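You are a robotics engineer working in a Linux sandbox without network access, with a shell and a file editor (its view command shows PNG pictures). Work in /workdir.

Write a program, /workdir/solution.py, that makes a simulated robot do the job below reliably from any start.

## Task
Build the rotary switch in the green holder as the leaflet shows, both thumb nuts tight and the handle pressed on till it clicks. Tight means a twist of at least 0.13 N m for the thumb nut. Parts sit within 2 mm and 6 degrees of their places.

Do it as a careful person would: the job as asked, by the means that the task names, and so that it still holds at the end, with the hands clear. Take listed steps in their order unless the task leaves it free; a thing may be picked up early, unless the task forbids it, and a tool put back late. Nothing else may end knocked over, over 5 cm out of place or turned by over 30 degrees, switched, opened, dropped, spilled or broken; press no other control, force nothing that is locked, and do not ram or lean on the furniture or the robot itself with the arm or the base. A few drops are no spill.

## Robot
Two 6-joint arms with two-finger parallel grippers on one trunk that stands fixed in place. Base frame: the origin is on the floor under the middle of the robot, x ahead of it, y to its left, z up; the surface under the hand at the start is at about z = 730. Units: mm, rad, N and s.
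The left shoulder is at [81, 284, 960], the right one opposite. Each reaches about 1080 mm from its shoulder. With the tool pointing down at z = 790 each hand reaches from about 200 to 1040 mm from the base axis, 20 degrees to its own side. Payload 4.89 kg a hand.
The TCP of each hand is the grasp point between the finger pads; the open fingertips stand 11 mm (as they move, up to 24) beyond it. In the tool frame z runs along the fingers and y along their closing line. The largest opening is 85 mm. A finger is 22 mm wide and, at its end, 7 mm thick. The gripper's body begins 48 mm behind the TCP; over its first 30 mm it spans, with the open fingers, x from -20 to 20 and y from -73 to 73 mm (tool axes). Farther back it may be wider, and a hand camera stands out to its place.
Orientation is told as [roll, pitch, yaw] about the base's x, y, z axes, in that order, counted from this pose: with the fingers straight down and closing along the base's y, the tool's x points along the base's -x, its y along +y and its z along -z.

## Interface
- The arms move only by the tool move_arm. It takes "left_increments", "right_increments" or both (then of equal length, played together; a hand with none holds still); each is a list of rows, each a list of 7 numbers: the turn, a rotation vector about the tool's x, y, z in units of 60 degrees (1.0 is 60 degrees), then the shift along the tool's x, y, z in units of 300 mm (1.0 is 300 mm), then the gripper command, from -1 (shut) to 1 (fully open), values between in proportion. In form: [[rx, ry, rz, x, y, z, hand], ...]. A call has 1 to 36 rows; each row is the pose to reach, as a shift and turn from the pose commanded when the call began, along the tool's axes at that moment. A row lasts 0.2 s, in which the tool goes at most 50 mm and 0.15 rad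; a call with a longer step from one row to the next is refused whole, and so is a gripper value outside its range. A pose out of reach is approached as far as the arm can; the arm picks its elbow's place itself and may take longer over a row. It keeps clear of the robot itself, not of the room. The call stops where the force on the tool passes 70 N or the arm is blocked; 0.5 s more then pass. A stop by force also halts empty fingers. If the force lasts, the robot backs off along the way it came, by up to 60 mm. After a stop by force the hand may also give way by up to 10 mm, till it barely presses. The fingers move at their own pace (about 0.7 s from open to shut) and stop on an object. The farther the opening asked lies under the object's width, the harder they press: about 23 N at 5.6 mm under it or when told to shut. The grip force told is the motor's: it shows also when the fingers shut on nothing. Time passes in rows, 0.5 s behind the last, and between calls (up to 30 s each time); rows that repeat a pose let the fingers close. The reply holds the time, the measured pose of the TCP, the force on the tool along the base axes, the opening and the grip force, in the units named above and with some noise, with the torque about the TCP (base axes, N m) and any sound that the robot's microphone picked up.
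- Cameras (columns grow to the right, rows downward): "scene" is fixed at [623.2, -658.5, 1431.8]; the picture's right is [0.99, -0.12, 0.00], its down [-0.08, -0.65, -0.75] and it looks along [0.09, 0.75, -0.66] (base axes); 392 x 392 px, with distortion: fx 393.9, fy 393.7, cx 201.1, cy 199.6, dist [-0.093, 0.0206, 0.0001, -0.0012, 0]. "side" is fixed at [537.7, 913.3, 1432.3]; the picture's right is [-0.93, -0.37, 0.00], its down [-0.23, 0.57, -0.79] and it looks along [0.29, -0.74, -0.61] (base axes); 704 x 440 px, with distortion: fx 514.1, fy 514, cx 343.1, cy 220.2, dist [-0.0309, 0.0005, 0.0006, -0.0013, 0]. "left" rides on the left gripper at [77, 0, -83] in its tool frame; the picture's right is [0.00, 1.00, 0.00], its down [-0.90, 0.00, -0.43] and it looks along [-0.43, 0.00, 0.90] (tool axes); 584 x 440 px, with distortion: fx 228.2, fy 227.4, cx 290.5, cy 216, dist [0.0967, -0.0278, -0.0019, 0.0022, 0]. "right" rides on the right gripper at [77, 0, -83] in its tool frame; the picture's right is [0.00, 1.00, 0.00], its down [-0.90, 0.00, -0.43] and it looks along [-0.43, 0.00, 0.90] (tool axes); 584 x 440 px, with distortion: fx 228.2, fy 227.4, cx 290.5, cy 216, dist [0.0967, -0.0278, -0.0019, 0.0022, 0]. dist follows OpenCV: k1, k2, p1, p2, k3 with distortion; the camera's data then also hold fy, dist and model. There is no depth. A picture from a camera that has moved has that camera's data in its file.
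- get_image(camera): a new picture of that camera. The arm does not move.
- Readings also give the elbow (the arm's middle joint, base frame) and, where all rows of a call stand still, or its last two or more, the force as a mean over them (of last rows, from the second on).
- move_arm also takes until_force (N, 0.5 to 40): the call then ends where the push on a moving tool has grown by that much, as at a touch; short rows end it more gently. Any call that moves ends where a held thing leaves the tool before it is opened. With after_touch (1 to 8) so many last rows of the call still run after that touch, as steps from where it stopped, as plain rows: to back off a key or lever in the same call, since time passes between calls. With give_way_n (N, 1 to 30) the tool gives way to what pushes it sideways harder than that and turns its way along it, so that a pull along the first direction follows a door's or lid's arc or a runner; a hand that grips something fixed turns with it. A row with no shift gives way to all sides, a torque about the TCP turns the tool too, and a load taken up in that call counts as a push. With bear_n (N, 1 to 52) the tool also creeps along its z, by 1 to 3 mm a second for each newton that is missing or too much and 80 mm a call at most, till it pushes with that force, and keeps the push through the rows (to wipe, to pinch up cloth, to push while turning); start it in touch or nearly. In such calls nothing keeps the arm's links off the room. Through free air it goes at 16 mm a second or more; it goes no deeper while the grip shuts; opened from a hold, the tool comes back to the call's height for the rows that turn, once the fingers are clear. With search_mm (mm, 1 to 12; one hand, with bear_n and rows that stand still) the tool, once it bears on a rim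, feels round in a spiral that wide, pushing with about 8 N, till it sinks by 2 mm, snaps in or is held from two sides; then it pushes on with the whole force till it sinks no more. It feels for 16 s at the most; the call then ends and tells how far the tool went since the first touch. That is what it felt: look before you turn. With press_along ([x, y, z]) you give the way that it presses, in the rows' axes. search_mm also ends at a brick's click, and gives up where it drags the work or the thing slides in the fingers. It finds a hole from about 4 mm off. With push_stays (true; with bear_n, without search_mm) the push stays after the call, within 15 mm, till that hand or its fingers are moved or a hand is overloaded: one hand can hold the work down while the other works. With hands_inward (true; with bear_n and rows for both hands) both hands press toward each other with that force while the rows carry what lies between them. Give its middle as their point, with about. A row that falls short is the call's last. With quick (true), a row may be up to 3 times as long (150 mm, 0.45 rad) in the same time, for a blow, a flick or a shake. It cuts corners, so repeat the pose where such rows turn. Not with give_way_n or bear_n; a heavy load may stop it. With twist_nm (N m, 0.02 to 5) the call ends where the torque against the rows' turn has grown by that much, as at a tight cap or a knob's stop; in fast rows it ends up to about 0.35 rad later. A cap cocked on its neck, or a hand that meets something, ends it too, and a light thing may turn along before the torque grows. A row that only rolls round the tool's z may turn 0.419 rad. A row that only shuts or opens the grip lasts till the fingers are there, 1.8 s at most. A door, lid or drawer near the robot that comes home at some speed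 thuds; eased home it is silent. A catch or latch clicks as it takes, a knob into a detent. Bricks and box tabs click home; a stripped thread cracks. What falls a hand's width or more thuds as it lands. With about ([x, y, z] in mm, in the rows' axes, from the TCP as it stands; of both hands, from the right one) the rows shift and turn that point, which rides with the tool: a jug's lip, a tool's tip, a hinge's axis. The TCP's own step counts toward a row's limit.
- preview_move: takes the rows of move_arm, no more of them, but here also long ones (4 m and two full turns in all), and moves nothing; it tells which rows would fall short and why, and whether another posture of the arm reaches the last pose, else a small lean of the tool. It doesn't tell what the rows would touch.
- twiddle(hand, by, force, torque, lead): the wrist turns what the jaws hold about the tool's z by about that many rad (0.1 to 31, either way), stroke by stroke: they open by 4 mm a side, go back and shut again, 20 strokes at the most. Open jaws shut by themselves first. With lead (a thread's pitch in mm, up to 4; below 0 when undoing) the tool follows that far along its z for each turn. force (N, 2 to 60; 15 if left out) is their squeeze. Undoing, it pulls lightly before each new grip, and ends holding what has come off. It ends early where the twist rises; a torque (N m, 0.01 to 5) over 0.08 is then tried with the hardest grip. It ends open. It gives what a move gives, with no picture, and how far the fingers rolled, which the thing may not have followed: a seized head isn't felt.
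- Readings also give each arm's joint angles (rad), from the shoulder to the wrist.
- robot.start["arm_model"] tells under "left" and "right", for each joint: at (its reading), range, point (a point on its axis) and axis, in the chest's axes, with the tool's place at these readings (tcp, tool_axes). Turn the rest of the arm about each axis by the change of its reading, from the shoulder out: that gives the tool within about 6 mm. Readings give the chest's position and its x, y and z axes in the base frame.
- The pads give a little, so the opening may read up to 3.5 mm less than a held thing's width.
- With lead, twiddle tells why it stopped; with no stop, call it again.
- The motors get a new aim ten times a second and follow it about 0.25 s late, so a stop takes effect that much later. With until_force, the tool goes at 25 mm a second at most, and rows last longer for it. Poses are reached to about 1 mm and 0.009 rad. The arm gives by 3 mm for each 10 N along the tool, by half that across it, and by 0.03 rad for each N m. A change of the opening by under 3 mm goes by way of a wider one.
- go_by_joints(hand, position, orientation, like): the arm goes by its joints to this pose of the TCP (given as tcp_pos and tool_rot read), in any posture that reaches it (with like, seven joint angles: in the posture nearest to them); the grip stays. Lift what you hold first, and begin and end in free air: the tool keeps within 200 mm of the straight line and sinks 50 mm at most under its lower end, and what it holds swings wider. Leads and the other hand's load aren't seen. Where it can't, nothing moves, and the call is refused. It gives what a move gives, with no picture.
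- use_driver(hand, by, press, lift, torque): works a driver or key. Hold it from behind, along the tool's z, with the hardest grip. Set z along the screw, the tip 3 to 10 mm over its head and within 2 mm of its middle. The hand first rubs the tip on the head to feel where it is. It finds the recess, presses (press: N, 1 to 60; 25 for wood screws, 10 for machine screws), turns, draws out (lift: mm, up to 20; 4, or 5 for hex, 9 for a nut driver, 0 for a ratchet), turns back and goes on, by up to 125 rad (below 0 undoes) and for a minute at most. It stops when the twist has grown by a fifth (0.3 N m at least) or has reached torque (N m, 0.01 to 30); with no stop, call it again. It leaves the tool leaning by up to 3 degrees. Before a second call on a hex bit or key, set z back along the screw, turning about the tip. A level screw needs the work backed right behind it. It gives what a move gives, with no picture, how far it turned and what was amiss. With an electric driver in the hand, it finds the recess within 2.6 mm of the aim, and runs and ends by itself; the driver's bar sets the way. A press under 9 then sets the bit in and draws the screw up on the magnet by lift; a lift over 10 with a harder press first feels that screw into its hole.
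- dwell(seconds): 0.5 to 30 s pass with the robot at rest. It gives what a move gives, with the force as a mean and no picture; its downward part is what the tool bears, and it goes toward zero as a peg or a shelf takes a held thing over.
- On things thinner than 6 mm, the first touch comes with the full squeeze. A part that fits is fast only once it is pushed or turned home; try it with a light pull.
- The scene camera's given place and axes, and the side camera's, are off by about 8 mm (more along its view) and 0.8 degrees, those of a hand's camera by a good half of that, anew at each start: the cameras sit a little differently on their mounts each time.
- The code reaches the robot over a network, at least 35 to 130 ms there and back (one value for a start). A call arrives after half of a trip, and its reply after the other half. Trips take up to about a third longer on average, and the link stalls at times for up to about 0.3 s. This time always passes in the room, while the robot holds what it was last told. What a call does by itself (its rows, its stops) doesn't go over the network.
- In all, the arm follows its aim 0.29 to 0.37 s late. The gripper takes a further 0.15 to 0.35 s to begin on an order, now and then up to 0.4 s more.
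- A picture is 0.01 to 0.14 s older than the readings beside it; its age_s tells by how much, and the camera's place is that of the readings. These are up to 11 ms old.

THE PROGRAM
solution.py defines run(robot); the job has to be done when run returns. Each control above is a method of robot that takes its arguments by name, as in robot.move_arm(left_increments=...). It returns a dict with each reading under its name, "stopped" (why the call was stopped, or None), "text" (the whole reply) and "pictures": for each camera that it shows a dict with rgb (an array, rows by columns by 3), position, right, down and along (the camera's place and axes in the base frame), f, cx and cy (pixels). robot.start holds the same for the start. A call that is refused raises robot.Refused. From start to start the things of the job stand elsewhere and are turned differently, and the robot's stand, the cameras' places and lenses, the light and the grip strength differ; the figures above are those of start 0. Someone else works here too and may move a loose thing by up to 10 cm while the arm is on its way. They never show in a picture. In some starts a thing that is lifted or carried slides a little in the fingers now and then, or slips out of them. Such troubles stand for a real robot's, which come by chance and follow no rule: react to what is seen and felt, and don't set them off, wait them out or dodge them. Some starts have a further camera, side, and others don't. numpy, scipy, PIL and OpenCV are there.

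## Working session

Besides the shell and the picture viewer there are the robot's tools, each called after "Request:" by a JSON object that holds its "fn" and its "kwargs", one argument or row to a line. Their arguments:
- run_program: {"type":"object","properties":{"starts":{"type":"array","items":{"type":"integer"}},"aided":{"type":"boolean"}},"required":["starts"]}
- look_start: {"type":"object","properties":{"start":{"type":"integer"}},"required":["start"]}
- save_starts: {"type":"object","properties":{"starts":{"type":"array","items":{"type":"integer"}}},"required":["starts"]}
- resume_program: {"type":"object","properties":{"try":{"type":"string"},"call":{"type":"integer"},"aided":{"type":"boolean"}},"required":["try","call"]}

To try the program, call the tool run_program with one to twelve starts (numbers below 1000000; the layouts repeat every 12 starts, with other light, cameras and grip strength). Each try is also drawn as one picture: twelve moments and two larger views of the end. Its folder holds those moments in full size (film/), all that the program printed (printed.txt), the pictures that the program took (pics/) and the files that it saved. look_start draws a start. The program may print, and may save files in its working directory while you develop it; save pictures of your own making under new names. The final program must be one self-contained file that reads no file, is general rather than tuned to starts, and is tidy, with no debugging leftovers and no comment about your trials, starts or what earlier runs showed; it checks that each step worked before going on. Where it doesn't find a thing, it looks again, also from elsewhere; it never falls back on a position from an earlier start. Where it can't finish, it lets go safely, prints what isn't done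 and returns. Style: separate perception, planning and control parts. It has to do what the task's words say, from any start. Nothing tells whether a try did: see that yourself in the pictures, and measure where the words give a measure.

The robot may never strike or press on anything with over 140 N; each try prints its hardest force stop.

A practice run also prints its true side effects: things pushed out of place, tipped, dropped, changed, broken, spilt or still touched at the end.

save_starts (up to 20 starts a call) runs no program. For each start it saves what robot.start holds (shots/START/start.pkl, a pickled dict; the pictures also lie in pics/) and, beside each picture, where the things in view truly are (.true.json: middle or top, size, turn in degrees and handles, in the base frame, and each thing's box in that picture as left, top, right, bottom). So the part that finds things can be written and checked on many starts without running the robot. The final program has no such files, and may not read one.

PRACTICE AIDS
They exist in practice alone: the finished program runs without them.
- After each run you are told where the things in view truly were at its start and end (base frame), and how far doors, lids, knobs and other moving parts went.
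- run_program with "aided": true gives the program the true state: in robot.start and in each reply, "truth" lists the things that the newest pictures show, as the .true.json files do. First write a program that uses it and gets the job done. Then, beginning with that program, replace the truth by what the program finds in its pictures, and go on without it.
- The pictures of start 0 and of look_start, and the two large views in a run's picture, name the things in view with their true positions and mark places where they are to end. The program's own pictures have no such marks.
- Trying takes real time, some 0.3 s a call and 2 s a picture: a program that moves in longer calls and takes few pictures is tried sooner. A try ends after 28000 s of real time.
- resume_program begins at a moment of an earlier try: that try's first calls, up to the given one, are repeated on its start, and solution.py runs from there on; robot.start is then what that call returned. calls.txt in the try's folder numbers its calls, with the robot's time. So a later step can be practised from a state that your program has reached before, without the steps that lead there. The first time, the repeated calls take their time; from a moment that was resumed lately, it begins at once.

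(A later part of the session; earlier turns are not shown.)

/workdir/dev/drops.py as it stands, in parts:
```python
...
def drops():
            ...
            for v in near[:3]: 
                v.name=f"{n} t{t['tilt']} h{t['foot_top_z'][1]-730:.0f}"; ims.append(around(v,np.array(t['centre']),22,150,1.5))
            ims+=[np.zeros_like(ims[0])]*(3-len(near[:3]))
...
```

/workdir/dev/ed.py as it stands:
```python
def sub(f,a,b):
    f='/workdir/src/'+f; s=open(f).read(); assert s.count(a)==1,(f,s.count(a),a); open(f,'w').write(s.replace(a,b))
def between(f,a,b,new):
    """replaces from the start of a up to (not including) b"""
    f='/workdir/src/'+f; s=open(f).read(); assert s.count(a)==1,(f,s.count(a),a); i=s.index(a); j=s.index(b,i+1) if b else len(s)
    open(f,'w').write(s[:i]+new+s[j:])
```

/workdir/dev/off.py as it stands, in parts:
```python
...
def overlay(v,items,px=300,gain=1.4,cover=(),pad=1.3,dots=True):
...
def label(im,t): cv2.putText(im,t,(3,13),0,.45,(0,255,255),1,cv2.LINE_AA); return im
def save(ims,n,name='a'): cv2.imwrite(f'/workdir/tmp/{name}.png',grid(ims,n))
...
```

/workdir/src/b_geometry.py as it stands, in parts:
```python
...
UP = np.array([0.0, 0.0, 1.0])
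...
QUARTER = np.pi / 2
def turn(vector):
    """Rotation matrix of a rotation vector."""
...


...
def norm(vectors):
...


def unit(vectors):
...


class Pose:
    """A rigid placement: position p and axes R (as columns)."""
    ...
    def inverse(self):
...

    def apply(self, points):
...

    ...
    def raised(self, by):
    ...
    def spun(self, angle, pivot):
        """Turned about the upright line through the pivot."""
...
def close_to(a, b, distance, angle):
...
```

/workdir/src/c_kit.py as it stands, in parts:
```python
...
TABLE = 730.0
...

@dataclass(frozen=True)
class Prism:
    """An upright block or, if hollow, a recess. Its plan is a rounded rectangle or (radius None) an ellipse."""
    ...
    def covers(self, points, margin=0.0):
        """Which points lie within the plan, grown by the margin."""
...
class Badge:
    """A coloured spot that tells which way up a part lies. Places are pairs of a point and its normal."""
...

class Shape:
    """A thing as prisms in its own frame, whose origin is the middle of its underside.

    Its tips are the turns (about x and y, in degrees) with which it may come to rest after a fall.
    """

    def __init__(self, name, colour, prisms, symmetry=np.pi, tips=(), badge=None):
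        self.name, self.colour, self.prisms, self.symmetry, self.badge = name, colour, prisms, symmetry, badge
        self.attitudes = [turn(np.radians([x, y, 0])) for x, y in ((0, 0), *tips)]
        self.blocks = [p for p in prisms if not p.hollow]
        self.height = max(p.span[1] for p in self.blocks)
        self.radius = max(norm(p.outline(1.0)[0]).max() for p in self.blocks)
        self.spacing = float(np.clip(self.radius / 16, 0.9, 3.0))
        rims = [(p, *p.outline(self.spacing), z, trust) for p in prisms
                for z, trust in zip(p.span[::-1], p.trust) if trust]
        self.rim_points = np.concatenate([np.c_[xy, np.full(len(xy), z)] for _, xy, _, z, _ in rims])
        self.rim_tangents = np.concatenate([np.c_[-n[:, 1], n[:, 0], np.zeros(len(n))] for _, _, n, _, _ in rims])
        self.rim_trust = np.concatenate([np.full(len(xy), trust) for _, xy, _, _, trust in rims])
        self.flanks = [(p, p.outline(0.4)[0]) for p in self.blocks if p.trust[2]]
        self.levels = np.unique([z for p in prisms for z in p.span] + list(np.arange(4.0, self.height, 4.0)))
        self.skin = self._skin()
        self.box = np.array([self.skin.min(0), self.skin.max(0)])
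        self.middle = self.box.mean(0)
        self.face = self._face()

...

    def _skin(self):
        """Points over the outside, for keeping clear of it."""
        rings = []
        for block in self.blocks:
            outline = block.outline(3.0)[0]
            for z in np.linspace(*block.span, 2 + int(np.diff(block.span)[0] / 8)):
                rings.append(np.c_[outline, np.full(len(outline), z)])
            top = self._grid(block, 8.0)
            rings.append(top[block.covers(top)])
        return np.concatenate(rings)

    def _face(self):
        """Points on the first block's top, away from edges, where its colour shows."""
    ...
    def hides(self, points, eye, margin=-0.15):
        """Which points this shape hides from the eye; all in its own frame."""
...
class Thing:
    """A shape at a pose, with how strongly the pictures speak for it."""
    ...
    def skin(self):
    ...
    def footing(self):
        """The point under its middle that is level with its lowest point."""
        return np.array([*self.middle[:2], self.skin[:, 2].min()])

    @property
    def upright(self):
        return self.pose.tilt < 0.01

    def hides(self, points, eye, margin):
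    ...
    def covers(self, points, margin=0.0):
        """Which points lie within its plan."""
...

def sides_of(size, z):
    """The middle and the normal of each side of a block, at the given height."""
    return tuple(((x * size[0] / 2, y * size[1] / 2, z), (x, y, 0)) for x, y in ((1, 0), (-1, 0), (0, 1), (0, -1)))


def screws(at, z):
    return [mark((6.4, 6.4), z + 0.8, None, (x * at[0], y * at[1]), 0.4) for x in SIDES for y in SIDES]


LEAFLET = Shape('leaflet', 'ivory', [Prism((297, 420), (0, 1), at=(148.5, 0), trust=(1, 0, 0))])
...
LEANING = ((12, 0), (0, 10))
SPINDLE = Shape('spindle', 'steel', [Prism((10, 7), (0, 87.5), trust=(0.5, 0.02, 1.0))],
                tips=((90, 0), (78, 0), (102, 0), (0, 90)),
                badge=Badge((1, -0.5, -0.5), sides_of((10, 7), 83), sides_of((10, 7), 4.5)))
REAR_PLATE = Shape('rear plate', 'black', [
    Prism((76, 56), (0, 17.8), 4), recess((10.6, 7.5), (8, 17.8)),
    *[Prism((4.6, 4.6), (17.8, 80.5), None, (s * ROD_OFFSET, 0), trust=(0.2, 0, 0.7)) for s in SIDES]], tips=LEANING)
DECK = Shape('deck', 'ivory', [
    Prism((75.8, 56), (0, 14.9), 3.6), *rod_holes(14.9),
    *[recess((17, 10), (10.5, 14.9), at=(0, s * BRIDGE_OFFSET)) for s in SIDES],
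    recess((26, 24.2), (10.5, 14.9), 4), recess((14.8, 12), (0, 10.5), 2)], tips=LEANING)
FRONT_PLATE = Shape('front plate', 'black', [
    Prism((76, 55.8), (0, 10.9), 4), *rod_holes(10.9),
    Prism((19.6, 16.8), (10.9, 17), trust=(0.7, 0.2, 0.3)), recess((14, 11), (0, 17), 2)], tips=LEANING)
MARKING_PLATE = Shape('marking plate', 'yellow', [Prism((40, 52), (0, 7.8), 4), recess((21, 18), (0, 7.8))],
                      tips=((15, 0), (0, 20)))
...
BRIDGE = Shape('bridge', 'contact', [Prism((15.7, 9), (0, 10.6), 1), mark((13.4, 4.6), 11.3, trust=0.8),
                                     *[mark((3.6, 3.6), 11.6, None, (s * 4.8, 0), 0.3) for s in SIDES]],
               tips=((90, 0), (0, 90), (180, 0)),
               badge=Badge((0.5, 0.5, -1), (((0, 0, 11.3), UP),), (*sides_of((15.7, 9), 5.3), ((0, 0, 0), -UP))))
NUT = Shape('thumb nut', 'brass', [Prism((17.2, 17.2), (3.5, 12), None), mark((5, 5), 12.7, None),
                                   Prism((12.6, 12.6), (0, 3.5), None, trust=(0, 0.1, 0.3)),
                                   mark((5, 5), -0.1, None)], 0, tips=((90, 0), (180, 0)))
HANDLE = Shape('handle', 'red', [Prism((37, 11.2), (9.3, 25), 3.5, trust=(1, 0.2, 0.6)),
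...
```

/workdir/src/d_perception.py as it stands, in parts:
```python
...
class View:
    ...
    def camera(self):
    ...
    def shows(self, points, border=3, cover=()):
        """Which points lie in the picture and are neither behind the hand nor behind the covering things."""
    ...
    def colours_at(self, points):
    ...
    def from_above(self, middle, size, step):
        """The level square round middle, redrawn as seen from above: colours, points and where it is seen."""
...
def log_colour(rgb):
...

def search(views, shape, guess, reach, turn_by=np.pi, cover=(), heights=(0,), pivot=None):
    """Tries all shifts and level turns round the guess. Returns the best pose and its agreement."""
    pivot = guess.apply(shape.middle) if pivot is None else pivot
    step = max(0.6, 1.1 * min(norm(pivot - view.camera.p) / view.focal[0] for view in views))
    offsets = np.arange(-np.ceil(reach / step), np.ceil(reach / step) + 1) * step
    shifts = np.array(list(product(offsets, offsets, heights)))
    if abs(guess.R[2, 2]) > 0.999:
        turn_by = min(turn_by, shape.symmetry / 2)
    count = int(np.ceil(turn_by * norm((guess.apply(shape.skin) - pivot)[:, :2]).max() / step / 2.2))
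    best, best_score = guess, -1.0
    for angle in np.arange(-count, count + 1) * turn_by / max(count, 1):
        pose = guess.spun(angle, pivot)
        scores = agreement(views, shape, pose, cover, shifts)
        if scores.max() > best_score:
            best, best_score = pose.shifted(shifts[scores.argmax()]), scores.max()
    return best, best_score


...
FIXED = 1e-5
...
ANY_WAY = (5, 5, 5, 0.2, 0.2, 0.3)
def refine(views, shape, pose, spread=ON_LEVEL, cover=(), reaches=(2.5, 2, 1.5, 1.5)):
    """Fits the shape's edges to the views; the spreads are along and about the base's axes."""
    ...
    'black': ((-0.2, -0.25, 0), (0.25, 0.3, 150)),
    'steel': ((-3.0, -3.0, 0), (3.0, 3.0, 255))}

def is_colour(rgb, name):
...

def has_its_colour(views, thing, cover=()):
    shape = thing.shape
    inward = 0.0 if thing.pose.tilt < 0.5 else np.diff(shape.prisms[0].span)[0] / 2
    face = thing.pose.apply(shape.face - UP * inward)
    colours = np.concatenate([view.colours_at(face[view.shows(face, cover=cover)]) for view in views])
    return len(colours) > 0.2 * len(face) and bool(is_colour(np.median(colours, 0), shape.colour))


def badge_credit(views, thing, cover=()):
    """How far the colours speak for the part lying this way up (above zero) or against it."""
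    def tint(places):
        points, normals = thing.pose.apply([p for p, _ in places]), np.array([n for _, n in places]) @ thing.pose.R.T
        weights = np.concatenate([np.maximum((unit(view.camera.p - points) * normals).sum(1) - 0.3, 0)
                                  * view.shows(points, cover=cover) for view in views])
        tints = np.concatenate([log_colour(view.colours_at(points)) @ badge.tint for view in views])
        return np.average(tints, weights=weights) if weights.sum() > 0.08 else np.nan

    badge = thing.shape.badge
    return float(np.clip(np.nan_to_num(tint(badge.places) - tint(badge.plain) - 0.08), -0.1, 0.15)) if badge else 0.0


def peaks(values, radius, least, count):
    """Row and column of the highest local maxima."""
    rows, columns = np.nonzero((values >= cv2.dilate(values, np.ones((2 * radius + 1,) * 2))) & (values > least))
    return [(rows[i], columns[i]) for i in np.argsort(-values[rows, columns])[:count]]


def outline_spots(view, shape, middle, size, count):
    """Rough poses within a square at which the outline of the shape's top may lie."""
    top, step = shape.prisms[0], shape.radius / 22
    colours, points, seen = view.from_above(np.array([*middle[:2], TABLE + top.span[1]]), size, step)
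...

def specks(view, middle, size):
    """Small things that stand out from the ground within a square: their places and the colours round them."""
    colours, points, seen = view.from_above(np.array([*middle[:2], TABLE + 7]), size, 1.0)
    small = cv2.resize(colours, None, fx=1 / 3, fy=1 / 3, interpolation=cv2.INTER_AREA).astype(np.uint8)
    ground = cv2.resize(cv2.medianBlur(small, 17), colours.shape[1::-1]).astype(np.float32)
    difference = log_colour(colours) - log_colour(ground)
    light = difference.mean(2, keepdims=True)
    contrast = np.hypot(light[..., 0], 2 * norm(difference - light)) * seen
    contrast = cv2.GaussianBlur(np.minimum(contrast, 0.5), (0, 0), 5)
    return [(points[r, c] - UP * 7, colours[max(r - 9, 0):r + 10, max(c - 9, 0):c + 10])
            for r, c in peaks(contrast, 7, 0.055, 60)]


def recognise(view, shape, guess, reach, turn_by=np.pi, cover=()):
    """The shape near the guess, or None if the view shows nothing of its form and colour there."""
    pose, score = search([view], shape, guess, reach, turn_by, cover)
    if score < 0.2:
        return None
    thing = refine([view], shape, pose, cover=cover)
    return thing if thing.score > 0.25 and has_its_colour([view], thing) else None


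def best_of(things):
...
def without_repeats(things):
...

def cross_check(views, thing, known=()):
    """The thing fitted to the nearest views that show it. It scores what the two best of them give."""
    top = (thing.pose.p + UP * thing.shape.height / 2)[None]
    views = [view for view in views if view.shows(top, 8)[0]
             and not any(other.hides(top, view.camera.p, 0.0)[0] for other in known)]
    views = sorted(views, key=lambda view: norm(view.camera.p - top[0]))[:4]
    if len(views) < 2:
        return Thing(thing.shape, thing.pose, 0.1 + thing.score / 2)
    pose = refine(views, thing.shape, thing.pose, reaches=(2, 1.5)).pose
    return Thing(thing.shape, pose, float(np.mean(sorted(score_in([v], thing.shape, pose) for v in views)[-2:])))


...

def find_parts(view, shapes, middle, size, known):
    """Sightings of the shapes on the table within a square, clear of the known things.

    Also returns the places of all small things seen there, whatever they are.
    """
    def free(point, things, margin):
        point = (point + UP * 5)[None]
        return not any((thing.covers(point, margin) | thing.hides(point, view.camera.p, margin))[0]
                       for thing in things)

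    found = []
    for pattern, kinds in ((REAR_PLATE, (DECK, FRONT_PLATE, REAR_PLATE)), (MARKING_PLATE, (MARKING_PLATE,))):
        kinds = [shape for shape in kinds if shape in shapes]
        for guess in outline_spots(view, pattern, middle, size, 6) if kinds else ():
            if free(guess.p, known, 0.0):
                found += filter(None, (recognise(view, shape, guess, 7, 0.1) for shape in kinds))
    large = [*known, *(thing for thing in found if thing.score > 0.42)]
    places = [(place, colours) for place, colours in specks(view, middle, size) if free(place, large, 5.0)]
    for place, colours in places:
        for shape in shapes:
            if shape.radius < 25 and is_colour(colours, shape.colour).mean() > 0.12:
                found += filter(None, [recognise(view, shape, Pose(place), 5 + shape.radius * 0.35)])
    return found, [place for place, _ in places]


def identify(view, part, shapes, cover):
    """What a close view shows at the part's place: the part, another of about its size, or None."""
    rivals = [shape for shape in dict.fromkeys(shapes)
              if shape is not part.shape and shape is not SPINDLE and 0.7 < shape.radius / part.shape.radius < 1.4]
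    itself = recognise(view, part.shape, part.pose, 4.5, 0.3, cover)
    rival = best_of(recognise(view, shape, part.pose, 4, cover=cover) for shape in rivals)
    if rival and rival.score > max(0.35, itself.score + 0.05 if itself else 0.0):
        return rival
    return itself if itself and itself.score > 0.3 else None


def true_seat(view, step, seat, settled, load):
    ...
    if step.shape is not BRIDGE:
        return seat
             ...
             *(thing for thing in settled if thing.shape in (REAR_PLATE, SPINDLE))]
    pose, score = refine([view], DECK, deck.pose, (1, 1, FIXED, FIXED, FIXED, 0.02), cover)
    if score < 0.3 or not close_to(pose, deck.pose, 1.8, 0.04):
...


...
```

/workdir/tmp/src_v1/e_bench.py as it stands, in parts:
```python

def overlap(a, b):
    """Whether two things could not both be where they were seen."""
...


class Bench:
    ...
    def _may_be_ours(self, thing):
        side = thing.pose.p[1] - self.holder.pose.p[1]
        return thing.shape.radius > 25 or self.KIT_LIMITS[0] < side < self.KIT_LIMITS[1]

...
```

```bash
cd /workdir/dev; python - <<'E'
from ed import *
between('c_kit.py','@dataclass(frozen=True)\nclass Badge','        self.blocks = [p for p in prisms','''class Shape:
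    """A thing as prisms in its own frame, whose origin is the middle of its underside.

    Its tips are the turns (about x and y, in degrees) with which it may come to rest after a fall.
    Its anchor is the point by whose colour it is then spotted.
    """

    def __init__(self, name, colour, prisms, symmetry=np.pi, tips=(), anchor=None):
        self.name, self.colour, self.prisms, self.symmetry = name, colour, prisms, symmetry
        self.attitudes = [turn(np.radians([x, y, 0])) for x, y in ((0, 0), *tips)]
''')
between('c_kit.py','        self.face = self._face()','    def _skin','''        self.size = self.box[1] - self.box[0]
        self.anchor = self.middle if anchor is None else np.array(anchor, float)
        self.face = self._face()

    @property
    def is_plate(self):
        return self.radius > 25

    def resting_poses(self, place):
        """Its pose in each attitude, with its anchor over the place and its lowest point level with it."""
        return [Pose(place - (*(axes @ self.anchor)[:2], (self.skin @ axes[2]).min()), axes)
                for axes in self.attitudes]

''')
sub('c_kit.py',"2 + int(np.diff(block.span)[0] / 8)):","2 + int(np.diff(block.span)[0] / (8 if self.is_plate else 4))):")
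between('c_kit.py','def sides_of','def screws','')
sub('c_kit.py','''SPINDLE = Shape('spindle', 'steel', [Prism((10, 7), (0, 87.5), trust=(0.5, 0.02, 1.0))],
                tips=((90, 0), (78, 0), (102, 0), (0, 90)),
                badge=Badge((1, -0.5, -0.5), sides_of((10, 7), 83), sides_of((10, 7), 4.5)))''','''SPINDLE = Shape('spindle', 'red', [Prism((10, 7), (0, 87.5), trust=(0.5, 0.02, 1.0))],
                tips=((90, 0), (78, 0), (102, 0), (0, 90)), anchor=(0, 0, 82.5))''')
sub('c_kit.py','''(180, 0)),
               badge=Badge((0.5, 0.5, -1), (((0, 0, 11.3), UP),), (*sides_of((15.7, 9), 5.3), ((0, 0, 0), -UP))))''','''(180, 0)))''')
sub('c_kit.py','''        """The point under its middle that is level with its lowest point."""
        return np.array([*self.middle[:2], self.skin[:, 2].min()])

    @property
    def upright(self):
        return self.pose.tilt < 0.01
''','''        """The point under its anchor that is level with its lowest point."""
        return np.array([*self.pose.apply(self.shape.anchor)[:2], self.skin[:, 2].min()])

    @property
    def stands_on_table(self):
        return self.pose.tilt < 0.01 and abs(self.pose.p[2] - TABLE) < 0.1
''')
sub('d_perception.py',"cover=(), heights=(0,), pivot=None):","cover=(), heights=(0,)):")
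sub('d_perception.py',"pivot = guess.apply(shape.middle) if pivot is None else pivot","pivot = guess.apply(shape.anchor)")
sub('d_perception.py',"    'steel': (","    'any': (")
between('d_perception.py','def has_its_colour','def peaks','''def has_its_colour(views, thing, cover=()):
    shape = thing.shape
    face = thing.pose.apply(shape.face if thing.pose.tilt < 0.5 else shape.anchor + np.r_[np.eye(3), -np.eye(3)])
    colours = np.concatenate([view.colours_at(face[view.shows(face, cover=cover)]) for view in views])
    return len(colours) > 0.2 * len(face) and bool(is_colour(np.median(colours, 0), shape.colour))


def strip_credit(views, thing, cover=()):
    """A bridge is a plain block but for the brass strip on its top: how far the colours bear its pose out."""
    if thing.shape is not BRIDGE:
        return 0.0
    normals = np.r_[np.eye(3), -np.eye(3)]
    points, normals = thing.pose.apply(BRIDGE.middle + normals * BRIDGE.size / 2 + UP * 0.4), normals @ thing.pose.R.T
    facing = np.array([np.maximum((unit(view.camera.p - points) * normals).sum(1) - 0.3, 0)
                       * view.shows(points, cover=cover) for view in views])
    yellowness = np.array([log_colour(view.colours_at(points)) @ (0.5, 0.5, -1) for view in views])
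    weights = [facing * (np.arange(6) == 2), facing * (np.arange(6) != 2)]
    if min(weight.sum() for weight in weights) < 0.08:
        return 0.0
    strip, rest = (np.average(yellowness, weights=weight) for weight in weights)
    return float(np.clip(strip - rest - 0.08, -0.1, 0.15))


def contrast(difference):
    """How much a difference of log colours stands out; shade counts less than hue."""
    light = difference.mean(-1, keepdims=True)
    return np.minimum(np.hypot(light[..., 0], 2 * norm(difference - light)), 0.5)


''')
between('d_perception.py','def specks','def recognise','''def specks(view, middle, size, colour='any'):
    """Small things that stand out from the ground within a square: their places and the colours round them."""
    colours, points, seen = view.from_above(np.array([*middle[:2], TABLE + 7]), size, 1.0)
    small = cv2.resize(colours, None, fx=1 / 3, fy=1 / 3, interpolation=cv2.INTER_AREA).astype(np.uint8)
    ground = cv2.resize(cv2.medianBlur(small, 17), colours.shape[1::-1]).astype(np.float32)
    odd = contrast(log_colour(colours) - log_colour(ground)) * seen * is_colour(colours, colour)
    return [(points[r, c] - UP * 7, colours[max(r - 9, 0):r + 10, max(c - 9, 0):c + 10])
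            for r, c in peaks(cv2.GaussianBlur(odd, (0, 0), 5), 7, 0.055, 60)]


def blemishes(views, thing, known):
    """The places on a thing's top that look least like the rest of it."""
    points = thing.pose.apply(thing.shape.face)
    odd, seen = np.zeros((2, len(points)))
    for view in views:
        shown = view.shows(points, cover=[other for other in known if other is not thing])
        if shown.sum() > 20:
            colours = log_colour(view.colours_at(points[shown]))
            odd[shown] += contrast(colours - np.median(colours, 0))
            seen[shown] += 1
    nearness = np.exp(-(norm(points[:, None] - points) / 7) ** 2)
    odd = nearness @ odd / (nearness @ seen + 1.5)
    return spread_out([Pose(points[index]) for index in np.argsort(-odd) if odd[index] > 0.12], 14)[:3]


def spread_out(poses, distance):
    kept = []
    for pose in poses:
        if all(norm(pose.p - other.p) > distance for other in kept):
            kept.append(pose)
    return kept


''')
between('d_perception.py','def cross_check','        return Thing(thing.shape, thing.pose, 0.1','''def nearest_views(views, point, known, count):
    views = [view for view in views if view.shows(point[None], 8, known)[0]]
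    return sorted(views, key=lambda view: norm(view.camera.p - point))[:count]


def cross_check(views, thing, known=()):
    """The thing fitted to the nearest views that show it. It scores what the two best of them give."""
    views = nearest_views(views, thing.middle, known, 4)
    if len(views) < 2:
''')
between('d_perception.py','def find_parts','def identify','''def in_the_open(view, point, things, margin):
    """Whether a point on the table is neither under nor behind any of the things."""
    point = (point + UP * 5)[None]
    return not any((thing.covers(point, margin) | thing.hides(point, view.camera.p, margin))[0] for thing in things)


def find_parts(view, shapes, middle, size, known):
    """Sightings of the shapes, standing on the table within a square, clear of the known things.

    Also returns the places of all small things seen there, whatever they are.
    """
    found = []
    for pattern, kinds in ((REAR_PLATE, (DECK, FRONT_PLATE, REAR_PLATE)), (MARKING_PLATE, (MARKING_PLATE,))):
        for guess in outline_spots(view, pattern, middle, size, 6):
            if in_the_open(view, guess.p, known, 0.0):
                found += filter(None, (recognise(view, shape, guess, 7, 0.1) for shape in kinds if shape in shapes))
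    large = [*known, *(thing for thing in found if thing.score > 0.42)]
    places = [(place, colours) for place, colours in specks(view, middle, size) if in_the_open(view, place, large, 5)]
    for place, colours in places:
        for shape in shapes:
            if not shape.is_plate and is_colour(colours, shape.colour).mean() > 0.12:
                found += filter(None, [recognise(view, shape, Pose(place), 5 + shape.radius * 0.35)])
    return found, [place for place, _ in places]


def things_near(things, point, distance):
    return [thing for thing in things if norm((thing.pose.p - point)[:2]) < distance + thing.shape.radius]


def settle_fit(views, shape, pose, cover):
    """The part fitted to the views: in the pose's own attitude, unless it clearly leans."""
    on_table = abs(Thing(shape, pose).footing[2] - TABLE) < 0.1
    resting = refine(views, shape, pose, (5, 5, FIXED if on_table else 3, FIXED, FIXED, 0.3), cover)
    leaning = refine(views, shape, resting.pose, ANY_WAY, cover, (4, 3, 2.5, 2, 1.5, 1.5))
    if leaning.score > resting.score + 0.07 and leaning.footing[2] > TABLE - 2:
        return Thing(shape, leaning.pose, leaning.score - 0.07)
    return resting


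def fit_fallen(views, shape, spot, reach, turn_by, known):
    """The part in the attitude that explains the views best, resting near the spot; or None."""
    cover, found = things_near(known, spot.p, 60), []
    heights = np.arange(-7.5, 7.6, 2.5) if spot.p[2] > TABLE + 0.1 else (0,)
    for guess in shape.resting_poses(spot.p):
        for quarter in range(4 if abs(guess.R[2, 2]) < 0.999 else 2):
            found.append(search(views, shape, guess.spun(spot.yaw + quarter * QUARTER, spot.p), reach, turn_by,
                                cover, heights))
    least = max(0.12, *(score - 0.15 for _, score in found))
    things = [settle_fit(views, shape, pose, cover) for pose, score in found if score > least]
    return best_of(Thing(shape, thing.pose, thing.score + strip_credit(views, thing, cover))
                   for thing in things if has_its_colour(views, thing, cover) or thing.pose.tilt < 0.5 > shape.radius)


def fit_again(views, thing, known):
    """A part of whose place and attitude there is a rough idea, as closer views show it; or None."""
    shape, footing = thing.shape, thing.footing
    level_axis = thing.pose.R[:, np.abs(thing.pose.R[2, :2]).argmin()]
    spot = Pose.upright(*footing[:2], footing[2] if footing[2] > TABLE + 4 else TABLE,
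                        np.arctan2(level_axis[1], level_axis[0]))
    return fit_fallen(views, shape, spot, 7, 0.2 if shape.is_plate or shape is SPINDLE else QUARTER / 2, known)


def find_in_place(views, shape, pose, rise, known):
    """The part where it belongs, or stuck up to rise above that."""
    cover = things_near(known, pose.p, 60)
    found = [search(views, shape, pose.raised(height), 2, 0.1, cover, (-2, 0, 2)) for height in range(0, int(rise) + 1, 6)]
    return settle_fit(views, shape, max(found, key=lambda f: f[1])[0], cover)


def find_fallen(looks, shape, size, known):
    """Rough sightings of a part that may lie in any attitude, on the table or on one of the known things."""
    views, spots = [view for view, _ in looks], []
    for view, middle in looks:
        if shape.is_plate:
            seen = outline_spots(view, shape, middle, size, 4)
        else:
            seen = [Pose(place) for place, _ in specks(view, middle, size, shape.colour)]
        spots += [spot for spot in seen if in_the_open(view, spot.p, known, -10 if shape.is_plate else 1)]
    for thing in known:
        if thing.shape.is_plate and thing.shape is not LEAFLET and not shape.is_plate:
            spots += blemishes(nearest_views(views, thing.middle, (), 3), thing, things_near(known, thing.pose.p, 60))
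    found = []
    for spot in spread_out(spots, 6):
        near = nearest_views(views, spot.p + UP * 6, (), 3)
        if near:
            found.append(fit_fallen(near, shape, spot, 5 + shape.radius * 0.3 if shape.radius < 25 else 10,
                                    0.12 if shape.is_plate else QUARTER / 2, known))
    return without_repeats(filter(None, found))


''')
between('d_perception.py','    pose, score = refine([view], DECK','def overlap','''    seen = refine([view], DECK, deck.pose, (1, 1, FIXED, FIXED, FIXED, 0.02), cover)
    if seen.score < 0.3 or not close_to(seen.pose, deck.pose, 1.8, 0.04):
        return seat
    return seen.pose @ deck.pose.inverse() @ seat


def seated_pose(views, thing, settled):
    """The fitted part as the views show it."""
    return refine(views, thing.shape, thing.pose, (2, 2, 1, 0.03, 0.03, 0.05), settled, (3, 2, 1.5, 1.5))


''')
sub('e_bench.py',"thing.shape.radius > 25","thing.shape.is_plate")
sub('d_perception.py'," or thing.pose.tilt < 0.5 > shape.radius)",")")
E
cat > t_fall.py <<'E'
from drops import *
import time
ims=[]; only=sys.argv[1].split(',')
for run,n,name,t,near,far in drops():
    if not any(o in name for o in only): continue
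    shape=SHAPES[name]; c=np.array(t['centre']); known=[k for k in far[0].settled+far[0].loose]
    t0=time.time(); mid=np.array([*c[:2],TABLE])+(20,-15,0)
    F=find_fallen([(v,mid) for v in far],shape,260,known); t1=time.time()
    mine=[f for f in F if norm(f.middle-c)<10]
    r=near and fit_again(near,(mine or [Thing(shape,Pose((*c[:2],TABLE)))])[0],known); t2=time.time()
    print(run[-2:],n,name,'tilt',t['tilt'],'h',t['foot_top_z'],'| n',len(F),'rank',mine and (F.index(mine[0]),round(mine[0].score,2),round(np.degrees(mine[0].pose.tilt))),'others',[round(f.score,2) for f in F if f not in mine][:3],'| near',r and (round(np.degrees(r.pose.tilt)),round(r.score,2),round(strip_credit(near,r),2),(r.middle-c).round(1).tolist()),f'{t1-t0:.0f}+{t2-t1:.0f}s',flush=True)
    if r: ims.append(label(overlay(near[0],[(shape,r.pose)],170,1.0),f'{run[-2:]} {n}'))
save(ims,8)
E
timeout 560 python t_fall.py bridge
```

```text
10 2 bridge tilt 180 h [730.0, 741.0] | n 5 rank (0, 0.62, 180) others [0.38, 0.36, 0.35] | near (180, 0.61, 0.0, [0.1, -0.2, 0.3]) 3+1s
10 4 bridge tilt 0 h [730.0, 741.0] | n 10 rank (0, 0.65, 90) others [0.64, 0.41, 0.41] | near (180, 0.72, 0.0, [0.0, -0.5, 0.3]) 10+1s
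10 7 bridge tilt 0 h [730.0, 741.0] | n 13 rank (1, 0.47, 180) others [0.62, 0.41, 0.4] | near (180, 0.5, 0.0, [0.2, 0.9, 0.3]) 14+1s
10 9 bridge tilt 0 h [730.0, 741.0] | n 6 rank (0, 0.68, 180) others [0.6, 0.44, 0.42] | near (180, 0.75, 0.0, [-0.1, 0.2, 0.3]) 8+2s
10 10 bridge tilt 180 h [730.0, 741.0] | n 9 rank (0, 0.74, 180) others [0.56, 0.42, 0.42] | near (180, 0.77, 0.0, [-0.4, 0.1, 0.3]) 14+1s
13 2 bridge tilt 90 h [730.0, 739.0] | n 7 rank (1, 0.65, 90) others [0.68, 0.42, 0.28] | near (90, 0.72, 0.0, [0.6, 0.8, 0.5]) 8+1s
13 4 bridge tilt 0 h [730.0, 741.0] | n 7 rank (1, 0.62, 165) others [0.62, 0.54, 0.47] | near (180, 0.74, 0.0, [-0.0, -0.1, 0.3]) 14+2s
13 5 bridge tilt 0 h [730.0, 741.0] | n 7 rank (0, 0.65, 180) others [0.62, 0.62, 0.42] | near (180, 0.73, 0.0, [0.3, 1.0, 0.3]) 14+2s
13 8 bridge tilt 57 h [729.0, 743.0] | n 11 rank (6, 0.37, 90) others [0.55, 0.5, 0.49] | near (90, 0.47, 0.0, [-1.1, 0.9, -1.5]) 18+2s
14 0 bridge tilt 90 h [730.0, 739.0] | n 10 rank (1, 0.46, 90) others [0.48, 0.27, 0.25] | near (90, 0.61, 0.0, [-0.1, 0.4, 0.5]) 14+2s
14 1 bridge tilt 180 h [730.0, 741.0] | n 15 rank (0, 0.76, 180) others [0.48, 0.45, 0.37] | near (180, 0.8, 0.0, [-0.0, 0.1, 0.3]) 17+1s
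14 3 bridge tilt 180 h [730.0, 741.0] | n 19 rank (0, 0.78, 180) others [0.47, 0.39, 0.38] | near (180, 0.78, 0.0, [0.1, -0.1, 0.3]) 20+1s
14 6 bridge tilt 0 h [730.0, 741.0] | n 24 rank (1, 0.53, 90) others [0.55, 0.5, 0.48] | near (180, 0.46, 0.0, [-8.0, 3.2, 0.3]) 19+1s
14 8 bridge tilt 0 h [730.0, 741.0] | n 23 rank (0, 0.73, 180) others [0.53, 0.52, 0.51] | near (180, 0.78, 0.0, [0.2, -0.7, 0.3]) 21+1s
14 10 bridge tilt 90 h [730.0, 739.0] | n 29 rank (1, 0.52, 180) others [0.53, 0.5, 0.5] | near (180, 0.57, 0.0, [-0.2, -0.1, 1.3]) 21+2s
15 4 bridge tilt 90 h [730.0, 739.0] | n 24 rank (1, 0.71, 90) others [0.79, 0.67, 0.55] | near (90, 0.73, 0.0, [-0.7, 0.1, 0.5]) 25+1s
15 5 bridge tilt 90 h [730.0, 746.0] | n 24 rank (0, 0.58, 90) others [0.48, 0.47, 0.47] | near (90, 0.63, 0.0, [-0.6, 0.1, -0.2]) 28+1s
15 6 bridge tilt 0 h [730.0, 741.0] | n 26 rank (0, 0.54, 90) others [0.49, 0.48, 0.43] | near (90, 0.47, 0.0, [-10.2, -0.2, -0.5]) 30+2s
15 7 bridge tilt 90 h [730.0, 739.0] | n 21 rank [] others [0.53, 0.47, 0.46] | near (90, 0.6, 0.0, [0.4, 0.6, 0.5]) 18+2s
19 1 bridge tilt 90 h [730.0, 739.0] | n 4 rank (0, 0.71, 90) others [0.53, 0.35, -0.01] | near (90, 0.74, 0.0, [0.5, 0.3, 0.5]) 11+2s
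19 2 bridge tilt 90 h [730.0, 739.0] | n 6 rank (0, 0.59, 90) others [0.4, 0.37, 0.33] | near (90, 0.65, 0.0, [1.2, -0.5, 0.5]) 7+1s
19 5 bridge tilt 90 h [730.0, 746.0] | n 12 rank (0, 0.48, 90) others [0.46, 0.4, 0.4] | near (90, 0.45, 0.0, [0.4, 0.9, -0.2]) 12+2s
19 9 bridge tilt 0 h [730.0, 741.0] | n 10 rank (0, 0.73, 180) others [0.56, 0.54, 0.48] | near (180, 0.77, 0.0, [-0.2, -0.0, 0.3]) 12+2s
19 10 bridge tilt 90 h [730.0, 746.0] | n 9 rank (0, 0.62, 90) others [0.48, 0.47, 0.44] | near (90, 0.66, 0.0, [-0.0, 0.2, -0.1]) 11+1s
19 11 bridge tilt 90 h [730.0, 739.0] | n 10 rank [] others [0.67, 0.48, 0.4] | near (90, 0.65, 0.0, [0.4, -0.3, 0.5]) 11+2sTraceback (most recent call last):
  File "<stdin>", line 216, in <module>
  File "/workdir/dev/ed.py", line 5, in between
    f='/workdir/src/'+f; s=open(f).read(); assert s.count(a)==1,(f,s.count(a),a); i=s.index(a); j=s.index(b,i+1) if b else len(s)
                                                                                                  ~~~~~~~^^^^^^^
ValueError: substring not found
```

```bash
cd /workdir; ls; wc -l src/*.py; ls dev; ls tmp | head -30
```

```text
data
dev
pics
runs
shots
solution.py
src
start0
tmp
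   12 src/a_head.py
  157 src/b_geometry.py
  352 src/c_kit.py
  538 src/d_perception.py
   91 src/e_bench.py
  256 src/f_planning.py
  188 src/g_control.py
  290 src/h_job.py
 1884 total
build.py
cam.py
drops.py
e1.py
e2.py
e3.py
e4.py
ed.py
lg.sh
lib.py
m1.py
m2.py
meas.py
mini.py
mosaic.py
off.py
sheet.py
show.py
t_bench.py
t_br.py
t_cal.py
t_dims.py
t_fall.py
t_find.py
t_find2.py
t_leaf.py
t_map.py
t_p1.py
t_parts.py
t_plan.py
t_tmp.py
truth.py
x_collect.py
x_common.py
x_drop.py
x_log.py
x_mech.py
x_nut.py
x_r2.py
x_r3.py
x_r4.py
x_r5.py
x_r6.py
a.png
b.png
m2.pkl
scenes.png
src_v0
src_v1
```

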